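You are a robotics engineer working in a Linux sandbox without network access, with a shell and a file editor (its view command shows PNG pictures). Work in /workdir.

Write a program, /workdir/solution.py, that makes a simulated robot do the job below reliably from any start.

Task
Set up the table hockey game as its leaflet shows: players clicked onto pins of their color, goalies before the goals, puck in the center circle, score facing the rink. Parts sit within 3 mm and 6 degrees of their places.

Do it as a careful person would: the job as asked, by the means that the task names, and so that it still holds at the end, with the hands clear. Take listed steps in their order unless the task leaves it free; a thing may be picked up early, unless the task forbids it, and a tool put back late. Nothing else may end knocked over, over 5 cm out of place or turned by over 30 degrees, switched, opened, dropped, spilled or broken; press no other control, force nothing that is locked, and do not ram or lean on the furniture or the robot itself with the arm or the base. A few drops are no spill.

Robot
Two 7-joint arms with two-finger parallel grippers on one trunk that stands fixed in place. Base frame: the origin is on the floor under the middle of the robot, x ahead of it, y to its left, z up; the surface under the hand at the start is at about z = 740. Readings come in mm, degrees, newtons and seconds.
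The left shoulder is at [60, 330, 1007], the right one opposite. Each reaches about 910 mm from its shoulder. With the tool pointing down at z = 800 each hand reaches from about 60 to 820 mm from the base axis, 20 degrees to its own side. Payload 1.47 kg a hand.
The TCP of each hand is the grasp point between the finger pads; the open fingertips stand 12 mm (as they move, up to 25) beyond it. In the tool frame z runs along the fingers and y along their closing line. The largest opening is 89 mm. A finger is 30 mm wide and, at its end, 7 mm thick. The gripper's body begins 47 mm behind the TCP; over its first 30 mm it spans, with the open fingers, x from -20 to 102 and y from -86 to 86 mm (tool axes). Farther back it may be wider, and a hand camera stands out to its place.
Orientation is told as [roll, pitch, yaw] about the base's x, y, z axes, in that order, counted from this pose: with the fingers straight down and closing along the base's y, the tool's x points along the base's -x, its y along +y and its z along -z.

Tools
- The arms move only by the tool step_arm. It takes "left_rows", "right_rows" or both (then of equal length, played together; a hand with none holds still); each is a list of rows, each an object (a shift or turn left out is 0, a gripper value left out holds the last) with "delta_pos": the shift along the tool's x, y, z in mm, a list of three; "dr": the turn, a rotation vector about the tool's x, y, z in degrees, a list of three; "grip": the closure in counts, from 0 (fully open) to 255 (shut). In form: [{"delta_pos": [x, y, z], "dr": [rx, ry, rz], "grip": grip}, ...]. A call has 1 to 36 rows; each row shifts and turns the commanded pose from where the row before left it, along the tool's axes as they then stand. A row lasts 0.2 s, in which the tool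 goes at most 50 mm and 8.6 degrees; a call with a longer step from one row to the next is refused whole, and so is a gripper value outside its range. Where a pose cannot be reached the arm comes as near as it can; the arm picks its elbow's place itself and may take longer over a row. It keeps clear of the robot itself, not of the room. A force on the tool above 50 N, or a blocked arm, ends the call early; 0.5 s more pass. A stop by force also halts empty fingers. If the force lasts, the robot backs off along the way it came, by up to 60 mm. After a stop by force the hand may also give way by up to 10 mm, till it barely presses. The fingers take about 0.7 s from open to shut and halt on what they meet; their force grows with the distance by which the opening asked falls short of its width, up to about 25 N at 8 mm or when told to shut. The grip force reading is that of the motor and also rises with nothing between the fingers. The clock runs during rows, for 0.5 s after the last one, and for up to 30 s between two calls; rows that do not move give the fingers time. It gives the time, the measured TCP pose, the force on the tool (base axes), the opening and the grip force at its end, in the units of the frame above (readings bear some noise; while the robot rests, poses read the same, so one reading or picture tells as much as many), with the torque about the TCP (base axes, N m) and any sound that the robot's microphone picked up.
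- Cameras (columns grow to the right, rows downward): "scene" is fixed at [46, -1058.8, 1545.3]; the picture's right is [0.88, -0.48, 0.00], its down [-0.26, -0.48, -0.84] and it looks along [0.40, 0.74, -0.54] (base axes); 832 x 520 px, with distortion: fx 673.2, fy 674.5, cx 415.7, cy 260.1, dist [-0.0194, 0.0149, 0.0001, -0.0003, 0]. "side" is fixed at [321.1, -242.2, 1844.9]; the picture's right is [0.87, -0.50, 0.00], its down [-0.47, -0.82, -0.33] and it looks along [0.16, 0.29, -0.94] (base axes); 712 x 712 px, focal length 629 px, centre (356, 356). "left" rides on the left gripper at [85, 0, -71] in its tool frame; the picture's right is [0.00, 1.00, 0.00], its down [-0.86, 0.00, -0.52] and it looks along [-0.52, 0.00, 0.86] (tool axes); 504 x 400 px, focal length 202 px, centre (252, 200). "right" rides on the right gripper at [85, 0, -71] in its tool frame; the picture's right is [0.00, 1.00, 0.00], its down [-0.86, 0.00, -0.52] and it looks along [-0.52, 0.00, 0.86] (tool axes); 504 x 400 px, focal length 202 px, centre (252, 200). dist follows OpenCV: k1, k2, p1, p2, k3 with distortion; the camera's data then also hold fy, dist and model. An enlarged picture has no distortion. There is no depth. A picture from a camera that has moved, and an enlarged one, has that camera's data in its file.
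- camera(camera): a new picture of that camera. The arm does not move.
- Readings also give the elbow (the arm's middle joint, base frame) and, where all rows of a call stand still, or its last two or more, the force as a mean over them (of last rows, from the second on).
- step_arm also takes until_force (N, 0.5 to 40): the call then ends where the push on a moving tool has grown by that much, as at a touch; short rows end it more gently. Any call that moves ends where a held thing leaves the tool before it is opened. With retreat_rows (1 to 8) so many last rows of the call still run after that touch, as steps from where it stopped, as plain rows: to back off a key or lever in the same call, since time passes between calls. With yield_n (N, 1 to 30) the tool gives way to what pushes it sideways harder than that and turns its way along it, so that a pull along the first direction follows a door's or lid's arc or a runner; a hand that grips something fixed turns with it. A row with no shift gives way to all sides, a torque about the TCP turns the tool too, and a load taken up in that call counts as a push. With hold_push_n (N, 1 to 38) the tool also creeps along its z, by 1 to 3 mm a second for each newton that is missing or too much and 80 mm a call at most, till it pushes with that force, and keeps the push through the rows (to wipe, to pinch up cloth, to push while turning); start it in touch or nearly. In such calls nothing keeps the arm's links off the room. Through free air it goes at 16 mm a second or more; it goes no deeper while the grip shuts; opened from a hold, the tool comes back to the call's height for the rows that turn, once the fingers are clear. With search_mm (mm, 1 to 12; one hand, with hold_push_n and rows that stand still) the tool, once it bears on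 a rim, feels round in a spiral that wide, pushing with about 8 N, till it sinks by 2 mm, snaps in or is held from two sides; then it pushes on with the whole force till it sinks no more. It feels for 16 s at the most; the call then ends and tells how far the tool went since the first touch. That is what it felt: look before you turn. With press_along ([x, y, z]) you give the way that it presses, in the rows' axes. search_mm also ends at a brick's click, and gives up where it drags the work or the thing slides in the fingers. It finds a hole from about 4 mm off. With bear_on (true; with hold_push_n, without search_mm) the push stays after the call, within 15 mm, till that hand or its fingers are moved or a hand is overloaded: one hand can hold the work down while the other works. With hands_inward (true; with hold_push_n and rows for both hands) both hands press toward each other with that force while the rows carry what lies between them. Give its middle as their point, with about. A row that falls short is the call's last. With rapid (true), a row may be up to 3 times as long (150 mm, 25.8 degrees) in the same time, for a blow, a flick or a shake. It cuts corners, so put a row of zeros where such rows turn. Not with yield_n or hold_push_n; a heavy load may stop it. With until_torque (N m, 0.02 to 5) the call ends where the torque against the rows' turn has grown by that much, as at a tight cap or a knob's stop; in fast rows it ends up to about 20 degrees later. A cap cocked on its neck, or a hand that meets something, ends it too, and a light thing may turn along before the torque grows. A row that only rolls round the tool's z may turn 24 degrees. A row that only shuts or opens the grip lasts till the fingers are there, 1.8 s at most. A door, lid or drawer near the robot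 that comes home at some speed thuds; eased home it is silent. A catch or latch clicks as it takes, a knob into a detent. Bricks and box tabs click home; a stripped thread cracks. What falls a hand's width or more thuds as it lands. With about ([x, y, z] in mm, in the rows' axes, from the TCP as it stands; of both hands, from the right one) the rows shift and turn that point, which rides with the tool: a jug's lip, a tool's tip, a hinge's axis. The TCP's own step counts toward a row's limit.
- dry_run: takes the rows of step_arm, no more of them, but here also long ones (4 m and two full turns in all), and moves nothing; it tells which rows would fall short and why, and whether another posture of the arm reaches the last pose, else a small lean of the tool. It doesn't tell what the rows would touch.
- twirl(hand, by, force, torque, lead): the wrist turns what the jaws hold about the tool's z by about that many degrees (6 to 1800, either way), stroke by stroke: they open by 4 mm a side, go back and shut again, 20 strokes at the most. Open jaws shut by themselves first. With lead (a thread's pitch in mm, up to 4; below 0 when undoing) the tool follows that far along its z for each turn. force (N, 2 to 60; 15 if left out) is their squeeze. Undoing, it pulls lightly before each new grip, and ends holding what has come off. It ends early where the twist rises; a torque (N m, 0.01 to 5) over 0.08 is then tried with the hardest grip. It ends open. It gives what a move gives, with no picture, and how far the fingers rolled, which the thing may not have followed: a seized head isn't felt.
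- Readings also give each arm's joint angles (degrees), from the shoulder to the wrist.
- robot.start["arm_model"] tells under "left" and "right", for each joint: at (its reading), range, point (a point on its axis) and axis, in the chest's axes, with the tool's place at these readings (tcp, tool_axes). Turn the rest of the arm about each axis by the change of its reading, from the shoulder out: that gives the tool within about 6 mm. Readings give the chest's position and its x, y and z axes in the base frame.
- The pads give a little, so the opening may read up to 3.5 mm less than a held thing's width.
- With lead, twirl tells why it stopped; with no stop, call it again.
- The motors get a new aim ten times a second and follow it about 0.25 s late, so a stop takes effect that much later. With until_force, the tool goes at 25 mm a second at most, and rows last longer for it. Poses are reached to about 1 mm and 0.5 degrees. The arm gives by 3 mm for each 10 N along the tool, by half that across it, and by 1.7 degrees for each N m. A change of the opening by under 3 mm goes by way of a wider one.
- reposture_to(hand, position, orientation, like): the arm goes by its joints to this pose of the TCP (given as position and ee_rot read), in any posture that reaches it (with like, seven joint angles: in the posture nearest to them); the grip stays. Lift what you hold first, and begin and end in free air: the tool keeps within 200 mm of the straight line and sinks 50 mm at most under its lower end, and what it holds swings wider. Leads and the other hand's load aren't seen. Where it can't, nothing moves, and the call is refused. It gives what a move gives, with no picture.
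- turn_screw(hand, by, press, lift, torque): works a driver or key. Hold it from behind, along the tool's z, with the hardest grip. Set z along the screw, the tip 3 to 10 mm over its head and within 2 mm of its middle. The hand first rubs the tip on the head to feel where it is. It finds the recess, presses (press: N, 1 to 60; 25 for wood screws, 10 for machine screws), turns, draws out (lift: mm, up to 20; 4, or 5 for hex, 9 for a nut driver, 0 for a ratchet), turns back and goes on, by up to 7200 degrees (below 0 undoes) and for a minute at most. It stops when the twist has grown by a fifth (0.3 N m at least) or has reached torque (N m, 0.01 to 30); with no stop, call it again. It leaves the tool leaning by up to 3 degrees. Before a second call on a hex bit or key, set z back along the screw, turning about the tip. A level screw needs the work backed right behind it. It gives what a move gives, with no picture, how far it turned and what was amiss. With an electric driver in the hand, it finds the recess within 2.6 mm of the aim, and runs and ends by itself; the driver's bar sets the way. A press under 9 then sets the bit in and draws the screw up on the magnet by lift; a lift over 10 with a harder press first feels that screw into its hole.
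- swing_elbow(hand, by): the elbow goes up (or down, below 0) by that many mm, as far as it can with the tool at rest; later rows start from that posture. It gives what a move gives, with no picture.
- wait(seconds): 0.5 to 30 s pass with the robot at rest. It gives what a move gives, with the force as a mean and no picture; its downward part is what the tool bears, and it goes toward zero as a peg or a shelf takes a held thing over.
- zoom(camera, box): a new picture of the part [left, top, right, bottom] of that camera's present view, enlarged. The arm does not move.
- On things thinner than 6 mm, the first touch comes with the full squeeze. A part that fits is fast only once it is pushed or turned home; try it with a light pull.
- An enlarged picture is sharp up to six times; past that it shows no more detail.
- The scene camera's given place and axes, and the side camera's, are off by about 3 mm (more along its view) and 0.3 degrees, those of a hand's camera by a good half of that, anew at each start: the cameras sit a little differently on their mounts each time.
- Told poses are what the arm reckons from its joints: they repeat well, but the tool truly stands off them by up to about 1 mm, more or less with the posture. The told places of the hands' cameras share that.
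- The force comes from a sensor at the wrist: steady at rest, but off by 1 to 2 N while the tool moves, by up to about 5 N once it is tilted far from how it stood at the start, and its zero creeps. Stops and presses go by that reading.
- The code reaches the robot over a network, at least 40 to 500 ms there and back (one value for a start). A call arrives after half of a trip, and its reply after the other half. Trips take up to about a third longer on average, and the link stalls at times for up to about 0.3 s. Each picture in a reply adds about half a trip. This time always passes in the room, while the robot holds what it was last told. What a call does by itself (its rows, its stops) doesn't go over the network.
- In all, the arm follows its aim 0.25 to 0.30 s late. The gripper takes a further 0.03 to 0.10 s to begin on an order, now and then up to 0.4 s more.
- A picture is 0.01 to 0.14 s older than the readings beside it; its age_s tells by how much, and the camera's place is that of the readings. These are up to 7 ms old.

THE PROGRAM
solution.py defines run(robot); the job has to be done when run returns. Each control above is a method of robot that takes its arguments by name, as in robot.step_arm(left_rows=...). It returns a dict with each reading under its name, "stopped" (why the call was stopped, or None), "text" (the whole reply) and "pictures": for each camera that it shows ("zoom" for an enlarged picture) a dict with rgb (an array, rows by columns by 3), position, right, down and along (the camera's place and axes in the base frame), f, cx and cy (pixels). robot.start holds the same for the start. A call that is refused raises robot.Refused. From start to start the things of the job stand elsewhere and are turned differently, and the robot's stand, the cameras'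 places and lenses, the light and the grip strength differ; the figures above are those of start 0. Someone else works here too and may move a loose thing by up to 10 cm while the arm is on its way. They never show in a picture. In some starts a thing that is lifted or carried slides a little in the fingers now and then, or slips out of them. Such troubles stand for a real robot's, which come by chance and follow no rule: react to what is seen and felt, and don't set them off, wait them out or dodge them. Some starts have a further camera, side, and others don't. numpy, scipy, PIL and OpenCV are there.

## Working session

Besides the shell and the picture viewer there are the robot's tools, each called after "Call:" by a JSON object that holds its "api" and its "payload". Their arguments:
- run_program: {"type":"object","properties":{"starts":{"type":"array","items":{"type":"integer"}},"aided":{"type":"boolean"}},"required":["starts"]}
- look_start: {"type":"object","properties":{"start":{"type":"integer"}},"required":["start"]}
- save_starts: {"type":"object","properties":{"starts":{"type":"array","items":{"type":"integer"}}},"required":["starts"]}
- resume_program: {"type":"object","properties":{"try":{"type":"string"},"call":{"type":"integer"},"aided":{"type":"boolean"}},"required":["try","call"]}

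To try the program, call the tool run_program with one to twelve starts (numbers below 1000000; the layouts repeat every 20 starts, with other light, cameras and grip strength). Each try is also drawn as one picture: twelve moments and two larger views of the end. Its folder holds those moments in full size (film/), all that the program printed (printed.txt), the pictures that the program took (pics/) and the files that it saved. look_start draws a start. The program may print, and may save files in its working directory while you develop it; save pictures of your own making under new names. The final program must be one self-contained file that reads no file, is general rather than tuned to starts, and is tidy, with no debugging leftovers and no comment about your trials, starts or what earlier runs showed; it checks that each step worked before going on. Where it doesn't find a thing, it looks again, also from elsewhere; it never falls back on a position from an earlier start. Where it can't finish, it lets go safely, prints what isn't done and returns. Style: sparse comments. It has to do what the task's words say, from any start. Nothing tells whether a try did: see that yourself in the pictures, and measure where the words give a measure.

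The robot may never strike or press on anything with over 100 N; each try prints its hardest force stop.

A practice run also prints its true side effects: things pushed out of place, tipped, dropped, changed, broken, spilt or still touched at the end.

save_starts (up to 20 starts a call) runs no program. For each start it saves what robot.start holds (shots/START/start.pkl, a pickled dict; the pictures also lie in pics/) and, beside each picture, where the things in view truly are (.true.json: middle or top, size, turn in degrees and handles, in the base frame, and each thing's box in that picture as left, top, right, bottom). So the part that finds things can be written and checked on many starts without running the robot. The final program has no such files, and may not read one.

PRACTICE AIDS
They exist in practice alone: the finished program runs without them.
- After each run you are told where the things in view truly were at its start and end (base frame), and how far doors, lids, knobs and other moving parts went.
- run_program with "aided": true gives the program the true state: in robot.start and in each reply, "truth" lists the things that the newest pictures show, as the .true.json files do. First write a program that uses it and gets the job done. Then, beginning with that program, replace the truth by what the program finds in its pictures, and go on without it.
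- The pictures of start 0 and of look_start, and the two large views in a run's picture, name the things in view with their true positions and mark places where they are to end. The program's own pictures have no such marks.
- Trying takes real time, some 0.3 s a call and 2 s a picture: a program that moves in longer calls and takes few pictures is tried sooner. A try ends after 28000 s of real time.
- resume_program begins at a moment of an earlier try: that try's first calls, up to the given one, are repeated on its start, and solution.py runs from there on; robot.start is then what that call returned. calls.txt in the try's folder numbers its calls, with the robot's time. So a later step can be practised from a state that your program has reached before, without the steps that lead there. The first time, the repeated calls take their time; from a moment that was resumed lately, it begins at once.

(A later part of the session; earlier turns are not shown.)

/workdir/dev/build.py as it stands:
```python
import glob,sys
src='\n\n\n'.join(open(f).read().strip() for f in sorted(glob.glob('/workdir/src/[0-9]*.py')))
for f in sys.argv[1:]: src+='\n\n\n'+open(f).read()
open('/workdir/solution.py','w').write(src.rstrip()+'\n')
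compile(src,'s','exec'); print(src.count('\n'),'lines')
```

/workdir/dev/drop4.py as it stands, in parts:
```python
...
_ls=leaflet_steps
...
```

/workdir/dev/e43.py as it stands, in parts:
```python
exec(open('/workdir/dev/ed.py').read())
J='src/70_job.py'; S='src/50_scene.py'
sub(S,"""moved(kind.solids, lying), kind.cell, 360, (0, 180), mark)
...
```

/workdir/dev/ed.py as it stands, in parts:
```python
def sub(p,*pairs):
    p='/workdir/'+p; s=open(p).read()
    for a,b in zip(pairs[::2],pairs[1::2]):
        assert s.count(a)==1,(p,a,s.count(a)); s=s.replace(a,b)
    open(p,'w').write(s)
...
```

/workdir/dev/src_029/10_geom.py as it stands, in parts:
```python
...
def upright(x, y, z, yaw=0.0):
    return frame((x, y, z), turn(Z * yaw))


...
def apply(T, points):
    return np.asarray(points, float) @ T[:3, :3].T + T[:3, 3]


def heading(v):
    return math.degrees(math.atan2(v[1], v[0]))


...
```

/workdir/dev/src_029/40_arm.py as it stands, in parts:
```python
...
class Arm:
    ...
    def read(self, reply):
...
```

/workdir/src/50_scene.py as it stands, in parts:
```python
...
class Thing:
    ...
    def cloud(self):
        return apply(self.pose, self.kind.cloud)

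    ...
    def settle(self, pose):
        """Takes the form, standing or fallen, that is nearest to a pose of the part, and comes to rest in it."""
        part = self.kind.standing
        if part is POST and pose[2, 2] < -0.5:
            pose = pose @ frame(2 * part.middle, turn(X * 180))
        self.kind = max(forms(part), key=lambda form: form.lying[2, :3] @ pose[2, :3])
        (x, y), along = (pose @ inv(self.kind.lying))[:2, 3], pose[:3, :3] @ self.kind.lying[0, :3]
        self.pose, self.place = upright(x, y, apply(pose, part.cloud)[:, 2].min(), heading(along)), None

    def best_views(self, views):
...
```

```bash
cd /workdir; cat src/60_plan.py; cat dev/f4.py; cat dev/drop4.py; cat dev/drop3.py; cat dev/hook.py
```

```text
# ---------------------------------------------------------------- grips and plans

class Grip:
    """A way to hold a part, with the fingertips that deep past a point of it.

    The tool may come rolled to one side; the flat sides of the part then square up to the pads.
    """

    def __init__(self, cloud, point, depth, spin, pitch, cost, roll=0, firm=True):
        def centred(tool):
            corner = apply(tool, list(product((-15.5, 15.5), (-roll * 3.5, roll * 3.5), [depth])))[:, 2].min()
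            tool = shifted(tool, Z * max(2 - corner, 0))
            x, y, z = apply(inv(tool), cloud).T
            y = y[(abs(x) < 15) & (z < depth)]
            return tool @ frame((0, (y.min() + y.max()) / 2, depth - finger_tip(np.ptp(y)))), np.ptp(y)
        tool = tool_pose(point, spin, pitch)
        self.pose, self.width = centred(tool)
        self.entry, self.span = centred(tool @ frame(R=turn(X * roll)))
        self.cost, self.firm = cost + max(pitch / 10, -pitch / 7) + abs(roll) / 2, firm


@cache
def grips(kind):
    """The grips of a part, best first. Only firm ones can press it home or stand it up."""
    cloud, around = kind.model.cloud(1.5), range(0, 360, 30)
    pitches, rolls = (0, -10, 10, -20, 20, -30, 30), (0, -5, 5, -10, 10)
    if kind in FIGURES:
        cloud = cloud[abs(cloud[:, 0]) < 13.6]  # the pads bear on the elbows
        found = [Grip(cloud, (0, -1, 41), 10 if kind in GOALIE.values() else 16, spin + off, pitch, abs(off) / 8)
                 for spin, off, pitch in product((90, 270), (0, -15, 15, -30, 30), pitches)]
        found += [Grip(cloud, (0, 0, 59), 5, spin, pitch, 5, firm=False) for spin, pitch in product(around, pitches)]
    elif kind is GOAL:
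        found = [Grip(cloud, (x, 0, 25), 11, spin, pitch, abs(x) / 5, roll)
                 for x, spin, pitch, roll in product((0, -6, 6, -11), (0, 180), (*pitches, -5, 5, -15, 15), rolls)]
    elif kind is BOARD:
        found = [Grip(cloud, (x, 0, 33), 14, spin, pitch, abs(x) / 15, roll)
                 for x, spin, pitch, roll in product((0, -20, 20, -40, 40), (0, 180), pitches, rolls)]
    elif kind is SCREEN:
        found = [Grip(cloud, (0, 0, 54), 11, spin, pitch, 0) for spin, pitch in product((0, 180), pitches)]
    elif kind is POST:
        found = [Grip(cloud, (0, 0, 80), 13, spin, pitch, 0) for spin, pitch in product(around, pitches)]
    elif kind is PUCK:
        found = [Grip(cloud, turn(Z * spin) @ (x, 0, 6), 4, spin, pitch, abs(pitch) / 5 + abs(x) / 2)
                 for x, spin, pitch in product((0, -5, 5), around, pitches[:5])]
    else:
        found = [Grip(cloud, hold, 12, spin, pitch, 0)
                 for hold, spin, pitch in product(kind.holds, (0, 180), (*pitches, -35, -40, 45, 50, 55))]
        if kind.standing in FIGURES:
            found += [Grip(cloud, (0, y, 11), 8, spin, pitch, 6, firm=False)
                      for y, spin, pitch in product((0, -8, 8), (90, 270), pitches)]
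            found += [Grip(cloud, (-26, 0, 11), 8, spin, pitch, 7, firm=False)
                      for spin, pitch in product(around, pitches)]
    return sorted(found, key=lambda grip: grip.cost)


class Place:
    """Where a part is set down, that deep over pins or into a hole; the leaflet's places are final."""

    def __init__(self, kind, pose, depth=0, final=False):
        self.kind, self.pose, self.depth, self.final = kind, pose, depth, final

    def poses(self):
        turns = range(0, 360, 30) if not self.kind.turns else (0, 180) if self.kind is SCREEN else (0,)
        return [self.pose @ upright(0, 0, 0, yaw) for yaw in turns]


def leaflet_steps(rink):
    def place(kind, depth, *where):
        return Place(kind, rink @ upright(*where), depth, True)
    ends = (-1, 1)
    return [[place(GOAL, 8, s * GOAL_LINE, 0, FLOOR, 90 + 90 * s) for s in ends],
            *([place((SKATER if i else GOALIE)[team], 8, s * x, y, FLOOR) for i, (x, y) in enumerate(PINS)]
              for team, s in TEAMS.items()),
            [place(PUCK, 0, 0, 0, FLOOR)],
            [place(SCREEN, 14, s * SLOT, 0, BOARDS - 14, 90) for s in ends],
            [place(POST, 20, s * HOLE[0], HOLE[1], BOARDS - 20) for s in ends],
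            [place(BOARD, 16, 0, HOLE[1], BOARDS + 64)]]


Move = namedtuple('Move', 'cost arm grip thing place target openings', defaults=[None] * 6)
NO_MOVE = Move(np.inf)


@cache
def hand(opening):
    return Model(hand_solids(opening), 50)


class Room:
    """The free space among the things, but for some that are to be moved."""

    def __init__(self, scene, *but):
        things = [thing for thing in scene.things if thing not in but]
        self.points = np.concatenate([thing.cloud() for thing in things])
        self.doubt = np.concatenate([np.full(len(t.kind.cloud), DOUBT.get(t.kind, 0)) for t in things])
        self.tree = cKDTree(self.points)

    def clearance(self, body, pose):
        centres, radii = apply(pose, body.centre), norm(body.axes, axis=(1, 2)) + 25
        near = np.unique(np.concatenate(self.tree.query_ball_point(centres, radii))).astype(int)
        return np.min(body.distance(apply(inv(pose), self.points[near])) - self.doubt[near], initial=25)

    def opening(self, tool, width, gaps):
        """The opening that leaves most room on both sides of the fingers: that room, the opening."""
        best = -np.inf, None
        for gap in gaps:
            if gap > best[0]:
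                opening = round(min(width + 2 * gap, 88))
                best = max(best, (min(gap, self.clearance(hand(opening), tool)), opening))
        return best

    def route(self, arm, goal, body):
        """The lowest way to a pose that keeps the body clear, or else the clearest."""
        def lack(A, B, need):
            d = offset(A, B)
            poses = arm.between(A, B, np.linspace(0, 1, 2 + int(norm(d[:3]) / 15 + norm(d[3:]) / 5)))
            return max(max(need - self.clearance(body, T), -arm.slack(T) - 3) for T in poses)
        start, ways = arm.aim, []
        needs = [min(self.clearance(body, T) - 1, 14) for T in (start, goal)]
        low = max(start[2, 3], goal[2, 3])
        for height in np.arange(low, max(low, HIGH) + 31, 15):
            up, over = arm.at_height(start, height), arm.at_height(goal, height)
            worst = max(lack(start, up, needs[0]), lack(up, over, 14), lack(over, goal, needs[1]))
            ways.append((worst, [up, over, goal]))
            if worst <= 0:
                break
        return min(ways, key=lambda way: way[0])[1]


class Planner:
    """Plans the moves of one part, with a margin round the hand and as if some other things were gone."""

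    def __init__(self, scene, arms, margin, thing, *gone):
        self.scene, self.arms, self.margin, self.thing = scene, arms, margin, thing
        self.room, self.known = Room(scene, thing, *gone), {}

    def access(self, arm, tool, width, taking):
        """The cost of having the tool at a pose, and the opening to come or to leave with."""
        key = arm, taking, round(width), np.round(tool, 2).tobytes()
            slack, room, opening = min(arm.slack(tool), arm.slack(shifted(tool, Z * 45))), -np.inf, None
            if slack > 0 and hand(round(width)).lowest(tool) > TABLE:
                room, opening = self.room.opening(tool, width, (8, 5, 3) if taking else (5, 3.5, 2))
            spare = room - self.margin * (1 if taking else 0.5)
            cost = 3 * ramp(-slack, -25, 0) + 6 * ramp(-spare, -4 if taking else -2, 0) ** 2
            cost += 8 * ramp(-arm.posture(tool)[0][5], -24, -12)  # a nearly straight wrist may flip
            cost += sum(4 * math.exp(-(norm(offset(tool, T)) / 25) ** 2) for T in arm.failures)
            self.known[key] = cost if spare >= 0 else np.inf, opening

    def direct(self, place, start=None, limit=np.inf):
        """The best single move of the part to a place."""
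        best, targets = Move(limit), place.poses()
        start = self.thing.pose if start is None else start
        for grip, arm in product(grips(self.thing.kind), self.arms) if place.kind is self.thing.kind else ():
            if grip.cost < best.cost and (grip.firm or not place.final and lean(place.pose) < 45):
                take, wide = self.access(arm, start @ grip.entry, grip.span, True)
                for target in targets:
                    if grip.cost + take < best.cost:
                        put, narrow = self.access(arm, target @ grip.pose, grip.width, False)
                        cost = grip.cost + take + put + 0.2 * (arm is not self.arms[0])
                        if cost < best.cost:
                            best = Move(cost, arm, grip, self.thing, place, target, (wide, narrow))
        return best if best.arm else NO_MOVE

    def spots(self, ice=True, rest=frame()):
        """Free spots for setting the part down, roomy and central ones first; each with its possible turns."""
        kind, rink, taken = self.thing.kind, self.scene.rink.pose, [self.thing.pose]
        corners = np.array(list(product(*zip(kind.cloud.min(0), kind.cloud.max(0)))))

        def free(pose):
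            x, y, _ = abs(apply(inv(rink), apply(pose, corners)).T)
            if pose[2, 3] - rest[2, 3] > TABLE + 1:
                held_up = ice and x.max() < 192 and y.max() < 107
            else:
                held_up = self.scene.on_table(apply(pose, corners))
            return held_up and self.room.clearance(kind.hull, pose) > 6

        def merit(pose):
            return norm((pose - rink)[:2, 3]) / 15 - min(self.room.tree.query(apply(pose, Z * 15))[0], kind.radius + 30)
        poses = [rink @ upright(x, y, FLOOR * (abs(x) < 210 and abs(y) < 125))
                 for x, y in product(range(-352, 353, 22), range(-220, 221, 22))]
        for pose in sorted(poses, key=merit) if kind not in HELD_BY else ():
            if len(taken) < 12 and all(norm((pose - other)[:2, 3]) > 60 for other in taken):
                turns = [pose @ upright(0, 0, 0, yaw) @ shifted(rest, -apply(rest, kind.middle) * (1, 1, 0))
                         for yaw in range(0, 360 if kind.turns else 1, 30)]
                if stops := [Place(kind, T) for T in turns if free(T)]:
                    taken.append(pose)
                    yield stops

    def detour(self, places, limit=np.inf):
        """The first of two moves that set the part down on the way, for another grip or the other hand."""
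        best = Move(limit - 4)
        for stops in self.spots():
            for stop in stops:
                first = self.direct(stop, limit=best.cost)
                for place in places if first.arm else ():
                    cost = first.cost + self.direct(place, stop.pose, best.cost - first.cost).cost
                    if cost < best.cost:
                        best = first._replace(cost=cost)
            if best.arm:
                return best._replace(cost=best.cost + 4)
        return NO_MOVE

    def ways_out(self, arm):
        """Moves that set the part down as it is held: on a free spot, or where it came from."""
        kind, pose = self.thing.kind, self.thing.pose
        origin = Place(kind, pose, SUNK.get(kind, 0) * (TABLE + 3 < pose[2, 3] < TABLE + 8))
        for stops in chain(islice(self.spots(), 4), [[origin]]):
            options = [(*self.access(arm, stop.pose @ inv(arm.held), arm.opening + 3, False), stop) for stop in stops]
            cost, opening, stop = min(options, key=lambda option: option[0])
            if cost < np.inf:
                yield Move(cost, arm, None, self.thing, stop, stop.pose, (None, opening))

    def any_move(self, places):
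        return min((self.direct(place) for place in places), key=cost_of).arm or self.detour(places).arm


def cost_of(move):
    return move.cost


def next_move(scene, arms, things, places):
    """The move to make next, with less room round the hand only if need be; arms[0] is the one at work."""
    for margin, choose in product((2, 0), (easiest_move, making_way)):
        move = choose(partial(Planner, scene, arms, margin), scene, things, places)
        if move.arm:
            return move
    return NO_MOVE


def righting_move(scene, arms, thing):
    """A move toward standing a fallen part on a free spot."""
    planner = Planner(scene, arms, 0, thing)
    places = [place for rest in thing.kind.rests for stops in islice(planner.spots(False, rest), 4) for place in stops]
    return next_move(scene, arms, [thing], places)


def easiest_move(plan, scene, things, places):
    """Shares the places out among the parts and gives the easiest of these moves."""
    planners = [plan(thing) for thing in things]
    moves = [[planner.direct(place) for place in places] for planner in planners]
    pairs = zip(*linear_sum_assignment([[min(move.cost, 30) for move in row] for row in moves]))
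    best = min((moves[i][j] for i, j in pairs), key=cost_of)
    for planner in planners if best.cost > 8 else ():
        best = min(best, planner.detour(places, best.cost), key=cost_of)
    return best


def making_way(plan, scene, things, places):
    """A move of another part that frees one of these: on to an open place of its kind, or aside."""
    for thing, other in product(things, scene.things):
        if other.place and other.kind is thing.kind and plan(thing, other).any_move([other.place]):
            move = min(map(plan(other).direct, places), key=cost_of)
            if move.arm:
                return move
    loose = [thing for thing in scene.all(*PARTS) if not thing.place]
    for thing in things:
        for other in sorted(loose, key=thing.gap)[1:5]:
            if plan(thing, other).any_move(places):
                planner = plan(other)
                for stops in planner.spots(ice=False):
                    move = min(map(planner.direct, stops), key=cost_of)
                    if move.arm and norm((move.target - thing.pose)[:2, 3]) > 110 + other.kind.radius:
                        return move
    return NO_MOVE
exec(open('/workdir/dev/lib.py').read())
for k in FALLEN:
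    for rest in (np.eye(4),*k.rests):
        t=Thing(k,upright(500,100,740,30)@rest); m=t.middle(); c=t.cloud(); t.settle(t.pose@k.lying)
        print(k.name[7:],'->',t.kind.name,forms(k.standing).index(t.kind),show(t.pose),'gap',cKDTree(c).query(t.cloud())[0].max().round(1))
_travel=Job.travel; DROPS={POST:[14],BOARD:[48]}
def travel(self,arm,goal,opening=None):
    k=arm.load and arm.load.kind
    if DROPS.get(k) and (k is BOARD or arm.load.pose[2,3]>TABLE+2):
        seed=int(abs(arm.load.pose[0,3]))
        tilt=DROPS[k].pop()*(-1)**seed; tr('SETBACK FORCED DROP',k.name,tilt)
        P=Planner(self.scene,self.arms,0,Thing(BOARD,arm.load.pose))
        ice=k is POST and seed%3==0
        for stops in P.spots(ice=ice):
            opts=[]
            for s in stops:
                W=frame(s.pose[:3,3]+Z*(5+10*(k is BOARD)),s.pose[:3,:3]@turn(X*tilt)); T=W@inv(arm.held)
                opts.append((min(arm.slack(T),P.room.clearance(hand(45),T),hand(45).lowest(T)-TABLE),T))
            m,T=max(opts,key=lambda o:o[0])
            if m>3: break
        _travel(self,arm,T); arm.grip(arm.opening+(14 if k is POST else 40)); self.rise(arm,70,60); arm.grip(0); return True
    return _travel(self,arm,goal,opening)
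Job.travel=travel
_ls=leaflet_steps
def leaflet_steps(rink): return _ls(rink)[5:]
_rs=Scene.read_score
def read_score(self,board,views):
    p=board.pose; _rs(self,board,views); tr('  read_score',len(views),forms(BOARD).index(board.kind),'FLIP' if p is not board.pose else '',show(board.pose))
Scene.read_score=read_score
_travel=Job.travel; DROPS=[14,0]
def travel(self,arm,goal,opening=None):
    if arm.load and arm.load.kind is POST and DROPS and arm.load.pose[2,3]>TABLE+2:
        tilt=DROPS.pop(); tr('SETBACK FORCED DROP post',tilt)
        P=Planner(self.scene,self.arms,0,Thing(GOAL,arm.load.pose))
        stop=next(P.spots(ice=False))[0].pose
        T=nudged(shifted(arm.aim,(stop-arm.load.pose)[:3,3]+Z*5),np.r_[0,0,0,tilt,0,0])
        _travel(self,arm,T); arm.grip(arm.opening+14); self.rise(arm,40,60); arm.grip(0); return True
    return _travel(self,arm,goal,opening)
Job.travel=travel
_ls=leaflet_steps
def leaflet_steps(rink): return _ls(rink)[5:]
import pickle,time,traceback,sys
np.set_printoptions(precision=1,suppress=True,linewidth=200)
def show(T): return f'{T[:3,3].round(1)} yaw {heading(T[:3,0]):.1f} lean {lean(T):.1f}'
LOG={'views':[],'fits':[],'truth':[],'scenes':[]}
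TR=open('trace.txt','w'); NCALL=[0]; NOW=[0]; JOB=[None]
def tr(*a): print(f'{NCALL[0]:4d} {NOW[0]:6.1f}',*a,file=TR,flush=True)
def caller(k=2): return sys._getframe(k).f_code.co_name
class Spy:
    def __init__(s,r): s.r=r; s.start=r.start; s.Refused=r.Refused
    def __getattr__(s,n):
        f=getattr(s.r,n)
        def g(**k):
            r=f(**k); NCALL[0]+=1; NOW[0]=r.get('t',NOW[0])
            odd=[l for l in r['text'].split('\n') if not re.match(r'(t:|left_|right_|chest|(left|right) joints allow|stops so far)',l) and l.strip()]
            if n!='zoom' and (odd or n!='step_arm'):
                a=JOB[0].arms[0].side
                tr('   ',n,{x:y for x,y in k.items() if 'rows' not in x and x not in('like','position','orientation','press_along')},r.get(a+'_position'),r.get(a+'_contact_force'),r.get(a+'_grip_width'),' / '.join(odd).replace('the force on the tool changed by as much as was asked; the commanded pose now lies on the row\'s line, as far along as the tool','FORCE')[:260])
            A=JOB[0] and JOB[0].arms[0]
            if A and A.load and n=='step_arm' and abs(r[A.side+'_grip_width']-A.opening)>1.5 and not any('grip' in w for w in k[A.side+'_rows']): tr('  OPENING',A.opening,r[A.side+'_grip_width'],r[A.side+'_position'])
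            if r.get('truth'): LOG['truth'].append((NCALL[0],len(LOG['views']),r['truth']))
            return r
        return g
_zoom=Arm.zoom
def zoom(self,corners):
    v=_zoom(self,corners); v.n=len(LOG['views'])
    LOG['views'].append(dict(png=cv2.imencode('.png',v.rgb.astype('u1'))[1],position=v.told[:3,3],right=v.told[:3,0],down=v.told[:3,1],along=v.told[:3,2],f=v.f,cx=v.middle[0]+.5,cy=v.middle[1]+.5,tool=v.tool,side=self.side,w=self.opening,call=NCALL[0],by=[f.name for f in traceback.extract_stack()[-5:-1]]))
    LOG[self.side]=self.camera.__dict__
    return v
Arm.zoom=zoom
def name_of(model): return next((k.name for k in (RINK,*PARTS,*FALLEN) if k.model is model),'?')
_fit=fit
def fit(model,pose,views,prior,reaches=(3,1.5,.8),others=(),pivot=None):
    r=_fit(model,pose,views,prior,reaches,others,pivot); c=caller()
    if c!='recognise':
        P=frame(pose[:3,3]) if pivot is None else pivot; d=offset(inv(P)@r[0]@inv(pose)@P,np.eye(4))
        tr('  fit',c,name_of(model),'v',views[0].n,d,f'{r[1]:.2f}'); LOG['fits'].append((c,name_of(model),views[0].n,pose,r[0],r[1]))
    return r
_rec=recognise
def recognise(kinds,guess,views,others=(),turns=None):
    r=_rec(kinds,guess,views,others,turns); c=caller()
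    if c!='find' and (c!='strays' or r[1] and r[0]>.8*r[1].kind.mark):
        tr('  rec',c,r[1] and r[1].kind.name,'v',views[0].n,r[1] and offset(r[1].pose,guess)[[0,1,5]],f'{r[0]:.2f}')
        if r[1]: LOG['fits'].append((c,r[1].kind.name,views[0].n,guess,r[1].pose,r[0]))
    return r
_nm=next_move
def next_move(*a):
    t0=time.process_time(); m=_nm(*a)
    if m.arm:
        G=m.grip.entry; tr('MOVE',m.thing.kind.name,m.arm.side,f'cost {m.cost:.1f} from',show(m.thing.pose),'to',show(m.target),'depth',m.place.depth,'grip',G[:3,3],f'spin {heading(G[:3,1])-90:.0f} tilt {180-lean(G):.0f} w {m.grip.width:.1f}',m.openings,f'{time.process_time()-t0:.0f}s')
    else: tr('NO MOVE')
    return m
def spy(cls,n,after):
    f=getattr(cls,n)
    def g(self,*a,**k):
        t0=time.process_time(); r=f(self,*a,**k); after(self,r,time.process_time()-t0,*a); return r
    setattr(cls,n,g)
def _found(s,r,dt,*a):
    LOG['scenes'].append((NCALL[0],[(t.kind.name,t.pose) for t in s.things])); LOG['rink']=s.rink.pose
    tr('FOUND',len(s.things),'lacking',[k.name for k in s.lacking(*STOCK)],f'{dt:.0f}s')
spy(Scene,'find',_found)
spy(Arm,'grip',lambda s,r,dt,o:o==0 and tr('  width',s.opening,'J',s.joints.round().astype(int),f'drift {s.drift():.0f}'))
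spy(Job,'seat',lambda s,r,dt,arm,place,tool:tr('  seat',r,offset(arm.pose,tool)[:3],arm.opening))
spy(Job,'slot_in',lambda s,r,dt,arm,place,tool,spots:tr('  seat',r,offset(arm.pose,tool)[:3],arm.opening))
spy(Job,'level',lambda s,r,dt,arm,*a:tr('  level',r,inv(arm.held)[:3,3]))
_fr=Job.follow_rink
def follow_rink(s,v):
    o=s.scene.rink.pose; _fr(s,v)
    if s.scene.rink.pose is not o: tr('SETBACK RINK MOVED',offset(s.scene.rink.pose,o))
Job.follow_rink=follow_rink
_sb=Setback.__init__
def _init(s,why,*a): _sb(s,why,*a); tr('SETBACK',why,a)
Setback.__init__=_init
_ji=Job.__init__
def _jinit(s,r): JOB[0]=s; _ji(s,r)
Job.__init__=_jinit
_run=run
def run(robot):
    try: _run(Spy(robot))
    except SystemExit as e: print('EXIT',e)
    finally:
        pickle.dump(LOG,open('out.pkl','wb')); tr('END',f'cpu {time.process_time():.0f}s')
```

```bash
cd /workdir; export OMP_NUM_THREADS=1 OPENBLAS_NUM_THREADS=1; cat > dev/e44.py <<'E'
exec(open('/workdir/dev/ed.py').read())
sub('src/50_scene.py',"""        self.pose, self.place = upright(x, y, apply(pose, part.cloud)[:, 2].min(), heading(along)), None
""","""        floor = apply(pose, part.cloud)[:, 2].min() - self.kind.cloud[:, 2].min()
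        self.pose, self.place = upright(x, y, floor, heading(along)), None
""")
E
python3 dev/e44.py; python3 dev/build.py; cat dev/lib.py | head -20; python3 dev/f4.py; cat dev/drop.py dev/drop2.py
```

```text
1657 lines
import glob,pickle,json,sys,time,os
for _f in sorted(glob.glob('/workdir/src/[0-9]*.py')):
    exec(compile(open(_f).read(),_f,'exec'),globals())
np.set_printoptions(precision=2,suppress=True,linewidth=200)
def load(r): return pickle.load(open(f'/workdir/runs/{r}/out.pkl','rb'))
COL={'orange':(255,255,0),'purple':(0,255,0),'wood':(0,255,255),'black':(255,0,255),'white':(255,0,0),'red':(0,255,255),'blue':(255,255,0),'green':(255,0,0),'steel':(0,255,0),'yellow':(255,0,0)}
def draw(v,items,k=1,rot=True,gain=1.0):
    im=cv2.resize(np.clip(v.rgb*gain,0,255).astype('u1'),None,fx=k,fy=k,interpolation=cv2.INTER_CUBIC)
    for m,T in items:
        p,uv,n,s,pa=v.outline(m,T)
        for q,c in zip(uv,pa):
            x,y=np.round((q+.5)*k-.5).astype(int); im[y:y+1+(k>1),x:x+1+(k>1)]=COL.get(c,(255,255,255))
    return im[::-1,::-1] if rot else im
def sheet(ims,n=4,name='/workdir/my/t.png'):
    ims=list(ims)
    while len(ims)%n: ims.append(ims[0]*0)
    cv2.imwrite(name,np.vstack([np.hstack(ims[j:j+n]) for j in range(0,len(ims),n)])[...,::-1])
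def show(T): return f'{T[:3,3].round(2)} yaw {heading(T[:3,0]):.2f} lean {lean(T):.2f}'
def refine(build,P,free,groups,reaches=(2,1.2,.8,.6),pp=(3,3,3,3,3,5),cams=(),sig=1.5,verbose=True):
    """build(P)->solids; groups: list of [pose,views]; free: names in P"""
goal -> fallen goal 1 [500. 100. 740.] yaw 30.00 lean 0.00 gap 0.0
goal -> goal 0 [510.57 106.1  740.  ] yaw 30.00 lean 0.00 gap 11.8
goal -> fallen goal 2 [500. 100. 740.] yaw 30.00 lean 0.00 gap 0.0
goal -> goal 0 [510.01 105.78 740.  ] yaw 30.00 lean 0.00 gap 3.1
purple skater -> fallen purple skater 1 [500. 100. 740.] yaw 30.00 lean 0.00 gap 0.0
purple skater -> purple skater 0 [501.98 102.87 740.  ] yaw -60.00 lean 0.00 gap 0.0
purple skater -> fallen purple skater 2 [500. 100. 740.] yaw 30.00 lean 0.00 gap 0.0
purple skater -> purple skater 0 [497.82 105.75 740.  ] yaw 0.00 lean 0.00 gap 0.0
purple skater -> fallen purple skater 3 [500. 100. 740.] yaw 30.00 lean 0.00 gap 0.0
purple skater -> purple skater 0 [505.1 102.6 740. ] yaw -120.00 lean 0.00 gap 0.0
purple skater -> fallen purple skater 4 [500. 100. 740.] yaw 30.00 lean 0.00 gap 0.0
purple skater -> purple skater 0 [495.69  98.49 740.  ] yaw 50.00 lean 0.00 gap 0.0
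purple skater -> fallen purple skater 5 [500. 100. 740.] yaw 30.00 lean 0.00 gap 0.0
purple skater -> purple skater 0 [502.11  94.98 740.  ] yaw -170.00 lean 0.00 gap 0.0
orange skater -> fallen orange skater 1 [500. 100. 740.] yaw 30.00 lean 0.00 gap 0.0
orange skater -> orange skater 0 [501.98 102.87 740.  ] yaw -60.00 lean 0.00 gap 0.0
orange skater -> fallen orange skater 2 [500. 100. 740.] yaw 30.00 lean 0.00 gap 0.0
orange skater -> orange skater 0 [497.82 105.75 740.  ] yaw 0.00 lean 0.00 gap 0.0
orange skater -> fallen orange skater 3 [500. 100. 740.] yaw 30.00 lean 0.00 gap 0.0
orange skater -> orange skater 0 [505.1 102.6 740. ] yaw -120.00 lean 0.00 gap 0.0
orange skater -> fallen orange skater 4 [500. 100. 740.] yaw 30.00 lean 0.00 gap 0.0
orange skater -> orange skater 0 [495.69  98.49 740.  ] yaw 50.00 lean 0.00 gap 0.0
orange skater -> fallen orange skater 5 [500. 100. 740.] yaw 30.00 lean 0.00 gap 0.0
orange skater -> orange skater 0 [502.11  94.98 740.  ] yaw -170.00 lean 0.00 gap 0.0
purple goalie -> fallen purple goalie 1 [500. 100. 740.] yaw 30.00 lean 0.00 gap 0.0
purple goalie -> purple goalie 0 [502.7  101.62 740.  ] yaw -60.00 lean 0.00 gap 0.0
purple goalie -> fallen purple goalie 2 [500. 100. 740.] yaw 30.00 lean 0.00 gap 0.0
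purple goalie -> purple goalie 0 [499.48 106.7  740.  ] yaw 0.00 lean 0.00 gap 0.0
purple goalie -> fallen purple goalie 3 [500. 100. 740.] yaw 30.00 lean 0.00 gap 0.0
purple goalie -> purple goalie 0 [505.77 100.92 740.  ] yaw -120.00 lean 0.00 gap 0.0
purple goalie -> fallen purple goalie 4 [500. 100. 740.] yaw 30.00 lean 0.00 gap 0.0
purple goalie -> purple goalie 0 [496.1   99.19 740.  ] yaw 50.00 lean 0.00 gap 0.0
purple goalie -> fallen purple goalie 5 [500. 100. 740.] yaw 30.00 lean 0.00 gap 0.0
purple goalie -> purple goalie 0 [500.98  94.33 740.  ] yaw -170.00 lean 0.00 gap 0.0
orange goalie -> fallen orange goalie 1 [500. 100. 740.] yaw 30.00 lean 0.00 gap 0.0
orange goalie -> orange goalie 0 [502.7  101.62 740.  ] yaw -60.00 lean 0.00 gap 0.0
orange goalie -> fallen orange goalie 2 [500. 100. 740.] yaw 30.00 lean 0.00 gap 0.0
orange goalie -> orange goalie 0 [499.48 106.7  740.  ] yaw 0.00 lean 0.00 gap 0.0
orange goalie -> fallen orange goalie 3 [500. 100. 740.] yaw 30.00 lean 0.00 gap 0.0
orange goalie -> orange goalie 0 [505.77 100.92 740.  ] yaw -120.00 lean 0.00 gap 0.0
orange goalie -> fallen orange goalie 4 [500. 100. 740.] yaw 30.00 lean 0.00 gap 0.0
orange goalie -> orange goalie 0 [496.1   99.19 740.  ] yaw 50.00 lean 0.00 gap 0.0
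orange goalie -> fallen orange goalie 5 [500. 100. 740.] yaw 30.00 lean 0.00 gap 0.0
orange goalie -> orange goalie 0 [500.98  94.33 740.  ] yaw -170.00 lean 0.00 gap 0.0
post -> fallen post 1 [500. 100. 740.] yaw 30.00 lean 0.00 gap 0.0
post -> post 0 [500. 100. 740.] yaw 30.00 lean 0.00 gap 0.0
post -> post 0 [500. 100. 740.] yaw -150.00 lean 0.00 gap 0.3
scoreboard -> fallen scoreboard 1 [500. 100. 740.] yaw 30.00 lean 0.00 gap 0.0
scoreboard -> fallen scoreboard 5 [500. 100. 740.] yaw -60.00 lean 0.00 gap 0.0
scoreboard -> fallen scoreboard 4 [500. 100. 740.] yaw -60.00 lean 0.00 gap 0.0
scoreboard -> fallen scoreboard 2 [500. 100. 740.] yaw 30.00 lean 0.00 gap 0.0
scoreboard -> fallen scoreboard 5 [500. 100. 740.] yaw 120.00 lean 0.00 gap 0.0
scoreboard -> fallen scoreboard 4 [500. 100. 740.] yaw 120.00 lean 0.00 gap 0.0
scoreboard -> fallen scoreboard 3 [500. 100. 740.] yaw 30.00 lean 0.00 gap 0.0
scoreboard -> fallen scoreboard 4 [500. 100. 740.] yaw 30.00 lean 0.00 gap 0.0
scoreboard -> fallen scoreboard 5 [500. 100. 740.] yaw -150.00 lean 0.00 gap 0.0
scoreboard -> fallen scoreboard 4 [500. 100. 740.] yaw 30.00 lean 0.00 gap 0.0
scoreboard -> scoreboard 0 [499.98 100.04 740.  ] yaw 30.00 lean 0.00 gap 0.0
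scoreboard -> fallen scoreboard 5 [500. 100. 740.] yaw 30.00 lean 0.00 gap 0.0
scoreboard -> scoreboard 0 [500.02  99.96 740.  ] yaw -150.00 lean 0.00 gap 0.0
_finish=Job.finish
def finish(self):
    S=self.scene
    if abs(S.rink.pose[0,3]-470)<20: return _finish(self)
    g=np.random.default_rng(int(S.rink.pose[:2,3].sum()))
    figs=S.all(*FIGURES); g.shuffle(figs)
    for thing in figs[:9]+S.all(GOAL,PUCK)+S.all(SCREEN)[:1]+S.all(POST)[:1]+S.all(BOARD):
        if thing not in S.things: continue
        move=min(map(Planner(S,self.arms,2,thing).direct,[p for st in self.steps for p in st if p.kind is thing.kind]),key=cost_of)
        if not move.arm: continue
        try:
            self.confirm(move); arm,grip=move.arm,move.grip
            tool=thing.pose@grip.entry
            arm.move(shifted(tool,45*unit(Z-tool[2,1]*tool[:3,1])),speed=120,opening=move.openings[0])
            if not arm.move(tool,speed=25,until_force=4):
                self.rise(arm,70); continue
            arm.grip(0); h=g.choice([15,25,35,45])
            self.rise(arm,h,60); arm.grip(arm.opening+14); self.rise(arm,115-h,opening=89)
            v=arm.look(thing.cloud(),70)
            T=[t for t in LOG['truth'][-1][2] if thing.kind.name.split()[-1] in t['name'].split()[-1]]
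            t=min(T,key=lambda t:norm(np.array(t['centre'])-thing.middle())) if T else None
            tr('DROP',thing.kind.name,h,'v',v.n,t and ((np.array(t['centre'])-thing.middle()).round(),t['tilt'],t['yaw']))
        except Setback as e: tr('SB',e); self.rise(move.arm,100)
    for arm in list(self.arms): self.survey(arm)
Job.finish=finish
_rise=Job.rise; DROPS={'goal':1,'figure':4}
def rise(self,arm,by,speed=120,**o):
    if caller()=='take' and arm.load:
        k='goal' if arm.load.kind is GOAL else 'figure' if arm.load.kind in FIGURES else None
        c=self.scene.rink.pose[:2,3]
        if DROPS.get(k) and (k!='goal' or round((c.sum()-50)/50)%2):
            DROPS[k]-=1; h=(45,35,45,25)[DROPS[k]]; tr('SETBACK FORCED DROP',arm.load.kind.name,h)
            _rise(self,arm,h,60); arm.grip(arm.opening+14); _rise(self,arm,40,60); arm.grip(0); return True
    return _rise(self,arm,by,speed,**o)
Job.rise=rise
```

```bash
cd /workdir; export OMP_NUM_THREADS=1 OPENBLAS_NUM_THREADS=1; cp solution.py dev/solution_037pre.py
python3 - <<'E'
a=open('dev/drop2.py').read().replace('DROPS','DROPA').replace("{'goal':1,'figure':4}","{'goal':1,'figure':2}").replace("(k!='goal' or round((c.sum()-50)/50)%2)","True").replace('(45,35,45,25)','(45,45,35,25)')
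b=open('dev/drop4.py').read().replace("return _ls(rink)[5:]","return _ls(rink)[:2]+_ls(rink)[5:]")
open('dev/drop5.py','w').write(a+b)
E
python3 dev/build.py dev/hook.py dev/drop5.py; python3 -c "exec(open('solution.py').read().replace(\"TR=open('trace.txt','w')\",'TR=None'))" && echo ok
```

```text
1778 lines
ok
```

Call:
{"api": "run_program", "payload": {"starts": [117,64,65,66], "aided": true}}

```text
start 117: the program ran to its end; ended at 1426 s after 601 calls; force stops 1, the hardest at 50 N; side effects: none; picture: runs/037_start117/film.png
truly, at the start (base frame, mm): toy goal middle [328.0, 375.0, 759.0], turned -75.0 degrees; end screen middle [631.0, 300.0, 778.0], turned -90.0 degrees; scoreboard post middle [593.0, -369.0, 795.0], turned -91.0 degrees; toy goal middle [720.0, -300.0, 759.0], turned 14.0 degrees; end screen middle [581.0, 300.0, 778.0], turned -90.0 degrees; scoreboard post middle [595.0, -313.0, 795.0], turned -91.0 degrees; toy scoreboard middle [500.0, -409.0, 763.0], turned 80.0 degrees; toy puck middle [719.0, 297.0, 745.0], turned 48.0 degrees; purple toy goalie middle [286.0, 161.0, 772.0], turned -158.0 degrees; purple toy skater middle [328.0, 247.0, 772.0], turned -127.0 degrees; purple toy skater middle [517.0, 309.0, 772.0], turned 42.0 degrees; purple toy skater middle [428.0, 372.0, 772.0], turned 128.0 degrees; purple toy skater middle [435.0, 295.0, 772.0], turned 164.0 degrees; purple toy skater middle [390.0, 242.0, 772.0], turned -33.0 degrees; orange toy goalie middle [743.0, -372.0, 772.0], turned -98.0 degrees; orange toy skater middle [308.0, -218.0, 772.0], turned -53.0 degrees
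truly, at the end (base frame, mm): toy goal middle [500.0, -141.0, 775.0], turned 99.0 degrees; end screen middle [631.0, 313.0, 778.0], turned -97.0 degrees; scoreboard post middle [595.0, 3.0, 810.0], turned -56.0 degrees; toy goal middle [448.0, 189.0, 775.0], turned -82.0 degrees; end screen middle [581.0, 319.0, 778.0], turned -97.0 degrees; scoreboard post middle [583.0, 82.0, 810.0], turned 97.0 degrees; toy scoreboard middle [674.0, -152.0, 763.0], turned -80.0 degrees; toy puck middle [719.0, 297.0, 745.0], turned 48.0 degrees; purple toy goalie middle [451.0, 146.0, 788.0], turned -81.0 degrees; purple toy skater middle [464.0, 64.0, 788.0], turned -82.0 degrees; purple toy skater middle [549.0, 0.0, 788.0], turned -81.0 degrees; purple toy skater middle [514.0, 122.0, 788.0], turned -81.0 degrees; purple toy skater middle [403.0, -23.0, 788.0], turned -80.0 degrees; purple toy skater middle [399.0, 104.0, 788.0], turned -81.0 degrees; orange toy goalie middle [415.0, -374.0, 772.0], turned 88.0 degrees; orange toy skater middle [308.0, -218.0, 772.0], turned -53.0 degrees
Looking again: the goal slipped out.
Looking again: the orange goalie slipped out.
Looking again: the orange goalie slipped out.
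Looking again: the goal could not be gripped.
Looking again: the post slipped out.
Looking again: the scoreboard slipped out.
Not done: goal, goal, purple goalie, purple skater, purple skater, purple skater, purple skater, purple skater, post, scoreboard

start 64: the program ran to its end; ended at 883 s after 474 calls; force stops 0; side effects: none; picture: runs/037_start64/film.png
truly, at the start (base frame, mm): toy goal middle [683.0, 110.0, 759.0], turned 131.0 degrees; end screen middle [573.0, 145.0, 778.0], turned -90.0 degrees; scoreboard post middle [579.0, -514.0, 795.0], turned -98.0 degrees; toy goal middle [739.0, -443.0, 759.0], turned 107.0 degrees; end screen middle [523.0, 145.0, 778.0], turned -90.0 degrees; scoreboard post middle [587.0, -459.0, 795.0], turned -98.0 degrees; toy scoreboard middle [689.0, -550.0, 763.0], turned -160.0 degrees; toy puck middle [341.0, 90.0, 745.0], turned -23.0 degrees; purple toy goalie middle [427.0, 208.0, 772.0], turned 32.0 degrees; purple toy skater middle [628.0, 184.0, 772.0], turned 21.0 degrees; purple toy skater middle [792.0, 157.0, 772.0], turned -10.0 degrees; purple toy skater middle [400.0, 83.0, 772.0], turned 83.0 degrees; purple toy skater middle [291.0, 130.0, 772.0], turned 15.0 degrees; purple toy skater middle [372.0, 186.0, 772.0], turned -3.0 degrees; orange toy goalie middle [346.0, -502.0, 772.0], turned 169.0 degrees; orange toy skater middle [560.0, -610.0, 772.0], turned 109.0 degrees
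truly, at the end (base frame, mm): toy goal middle [470.0, -337.0, 775.0], turned 90.0 degrees; end screen middle [573.0, 145.0, 778.0], turned -90.0 degrees; scoreboard post middle [375.0, 212.0, 745.0], turned 29.0 degrees; toy goal middle [470.0, -3.0, 775.0], turned -90.0 degrees; end screen middle [523.0, 145.0, 778.0], turned -90.0 degrees; scoreboard post middle [586.0, -130.0, 810.0], turned 89.0 degrees; toy scoreboard middle [689.0, -550.0, 763.0], turned -160.0 degrees; toy puck middle [341.0, 90.0, 745.0], turned -23.0 degrees; purple toy goalie middle [466.0, -46.0, 788.0], turned -90.0 degrees; purple toy skater middle [466.0, -129.0, 788.0], turned -91.0 degrees; purple toy skater middle [524.0, -80.0, 788.0], turned -89.0 degrees; purple toy skater middle [408.0, -80.0, 788.0], turned -90.0 degrees; purple toy skater middle [540.0, -206.0, 788.0], turned -91.0 degrees; purple toy skater middle [392.0, -206.0, 788.0], turned -89.0 degrees; orange toy goalie middle [346.0, -502.0, 772.0], turned 169.0 degrees; orange toy skater middle [560.0, -610.0, 772.0], turned 109.0 degrees
Looking again: the goal slipped out.
Looking again: the purple skater slipped out.
Looking again: the purple skater slipped out.
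Looking again: the post slipped out.
Not done: post, scoreboard

start 65: the program ran to its end; ended at 785 s after 382 calls; force stops 0; side effects: none; picture: runs/037_start65/film.png
truly, at the start (base frame, mm): toy goal middle [310.0, 310.0, 759.0], turned 163.0 degrees; end screen middle [625.0, 366.0, 778.0], turned -74.0 degrees; scoreboard post middle [555.0, -333.0, 795.0], turned -90.0 degrees; toy goal middle [493.0, -345.0, 759.0], turned -14.0 degrees; end screen middle [577.0, 353.0, 778.0], turned -74.0 degrees; scoreboard post middle [555.0, -277.0, 795.0], turned -90.0 degrees; toy scoreboard middle [395.0, -413.0, 763.0], turned -4.0 degrees; toy puck middle [480.0, 279.0, 745.0], turned 146.0 degrees; purple toy goalie middle [584.0, 183.0, 772.0], turned -66.0 degrees; purple toy skater middle [379.0, 420.0, 772.0], turned -93.0 degrees; purple toy skater middle [241.0, 349.0, 772.0], turned 119.0 degrees; purple toy skater middle [240.0, 429.0, 772.0], turned 129.0 degrees; purple toy skater middle [240.0, 55.0, 772.0], turned -23.0 degrees; purple toy skater middle [225.0, 200.0, 772.0], turned -42.0 degrees; orange toy goalie middle [610.0, -408.0, 772.0], turned -131.0 degrees; orange toy skater middle [435.0, -236.0, 772.0], turned -158.0 degrees
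truly, at the end (base frame, mm): toy goal middle [420.0, -137.0, 775.0], turned 90.0 degrees; end screen middle [625.0, 366.0, 778.0], turned -74.0 degrees; scoreboard post middle [555.0, -333.0, 795.0], turned -90.0 degrees; toy goal middle [420.0, 197.0, 775.0], turned -90.0 degrees; end screen middle [577.0, 353.0, 778.0], turned -74.0 degrees; scoreboard post middle [555.0, -277.0, 795.0], turned -90.0 degrees; toy scoreboard middle [395.0, -413.0, 763.0], turned -4.0 degrees; toy puck middle [480.0, 279.0, 745.0], turned 146.0 degrees; purple toy goalie middle [416.0, 154.0, 788.0], turned -90.0 degrees; purple toy skater middle [474.0, 120.0, 788.0], turned -89.0 degrees; purple toy skater middle [342.0, -6.0, 788.0], turned -90.0 degrees; purple toy skater middle [490.0, -6.0, 788.0], turned -90.0 degrees; purple toy skater middle [158.0, 26.0, 60.0], turned -73.0 degrees; purple toy skater middle [416.0, 71.0, 788.0], turned -91.0 degrees; orange toy goalie middle [610.0, -408.0, 772.0], turned -131.0 degrees; orange toy skater middle [435.0, -236.0, 772.0], turned -158.0 degrees
Looking again: the goal slipped out.
Looking again: the purple skater slipped out.
Looking again: the purple skater slipped out.
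Not done: purple skater, post, post, scoreboard

start 66: the program ran to its end; ended at 897 s after 422 calls; force stops 0; side effects: th purple5 on the floor; picture: runs/037_start66/film.png
truly, at the start (base frame, mm): toy goal middle [528.0, 418.0, 759.0], turned 96.0 degrees; end screen middle [632.0, 298.0, 778.0], turned -90.0 degrees; scoreboard post middle [674.0, -402.0, 795.0], turned -79.0 degrees; toy goal middle [504.0, -379.0, 759.0], turned -112.0 degrees; end screen middle [582.0, 298.0, 778.0], turned -90.0 degrees; scoreboard post middle [663.0, -347.0, 795.0], turned -79.0 degrees; toy scoreboard middle [596.0, -355.0, 763.0], turned 90.0 degrees; toy puck middle [716.0, 287.0, 745.0], turned -168.0 degrees; purple toy goalie middle [430.0, 225.0, 772.0], turned 88.0 degrees; purple toy skater middle [759.0, 206.0, 772.0], turned 62.0 degrees; purple toy skater middle [438.0, 354.0, 772.0], turned -3.0 degrees; purple toy skater middle [489.0, 261.0, 772.0], turned 169.0 degrees; purple toy skater middle [386.0, 357.0, 772.0], turned -137.0 degrees; purple toy skater middle [348.0, 109.0, 772.0], turned -74.0 degrees; orange toy goalie middle [373.0, -289.0, 772.0], turned -31.0 degrees; orange toy skater middle [335.0, -392.0, 772.0], turned 74.0 degrees
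truly, at the end (base frame, mm): toy goal middle [520.0, -187.0, 775.0], turned 90.0 degrees; end screen middle [632.0, 298.0, 778.0], turned -90.0 degrees; scoreboard post middle [674.0, -402.0, 795.0], turned -79.0 degrees; toy goal middle [519.0, 148.0, 775.0], turned -90.0 degrees; end screen middle [582.0, 298.0, 778.0], turned -90.0 degrees; scoreboard post middle [663.0, -347.0, 795.0], turned -79.0 degrees; toy scoreboard middle [596.0, -355.0, 763.0], turned 90.0 degrees; toy puck middle [716.0, 287.0, 745.0], turned -168.0 degrees; purple toy goalie middle [516.0, 104.0, 788.0], turned -90.0 degrees; purple toy skater middle [516.0, 21.0, 788.0], turned -90.0 degrees; purple toy skater middle [574.0, 70.0, 788.0], turned -89.0 degrees; purple toy skater middle [590.0, -56.0, 788.0], turned -90.0 degrees; purple toy skater middle [458.0, 70.0, 788.0], turned -90.0 degrees; purple toy skater middle [146.0, 81.0, 39.0], turned -10.0 degrees; orange toy goalie middle [373.0, -289.0, 772.0], turned -31.0 degrees; orange toy skater middle [335.0, -392.0, 772.0], turned 74.0 degrees
Looking again: the goal slipped out.
Looking again: the purple skater slipped out.
Looking again: the purple skater slipped out.
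Not done: purple skater, post, post, scoreboard
```

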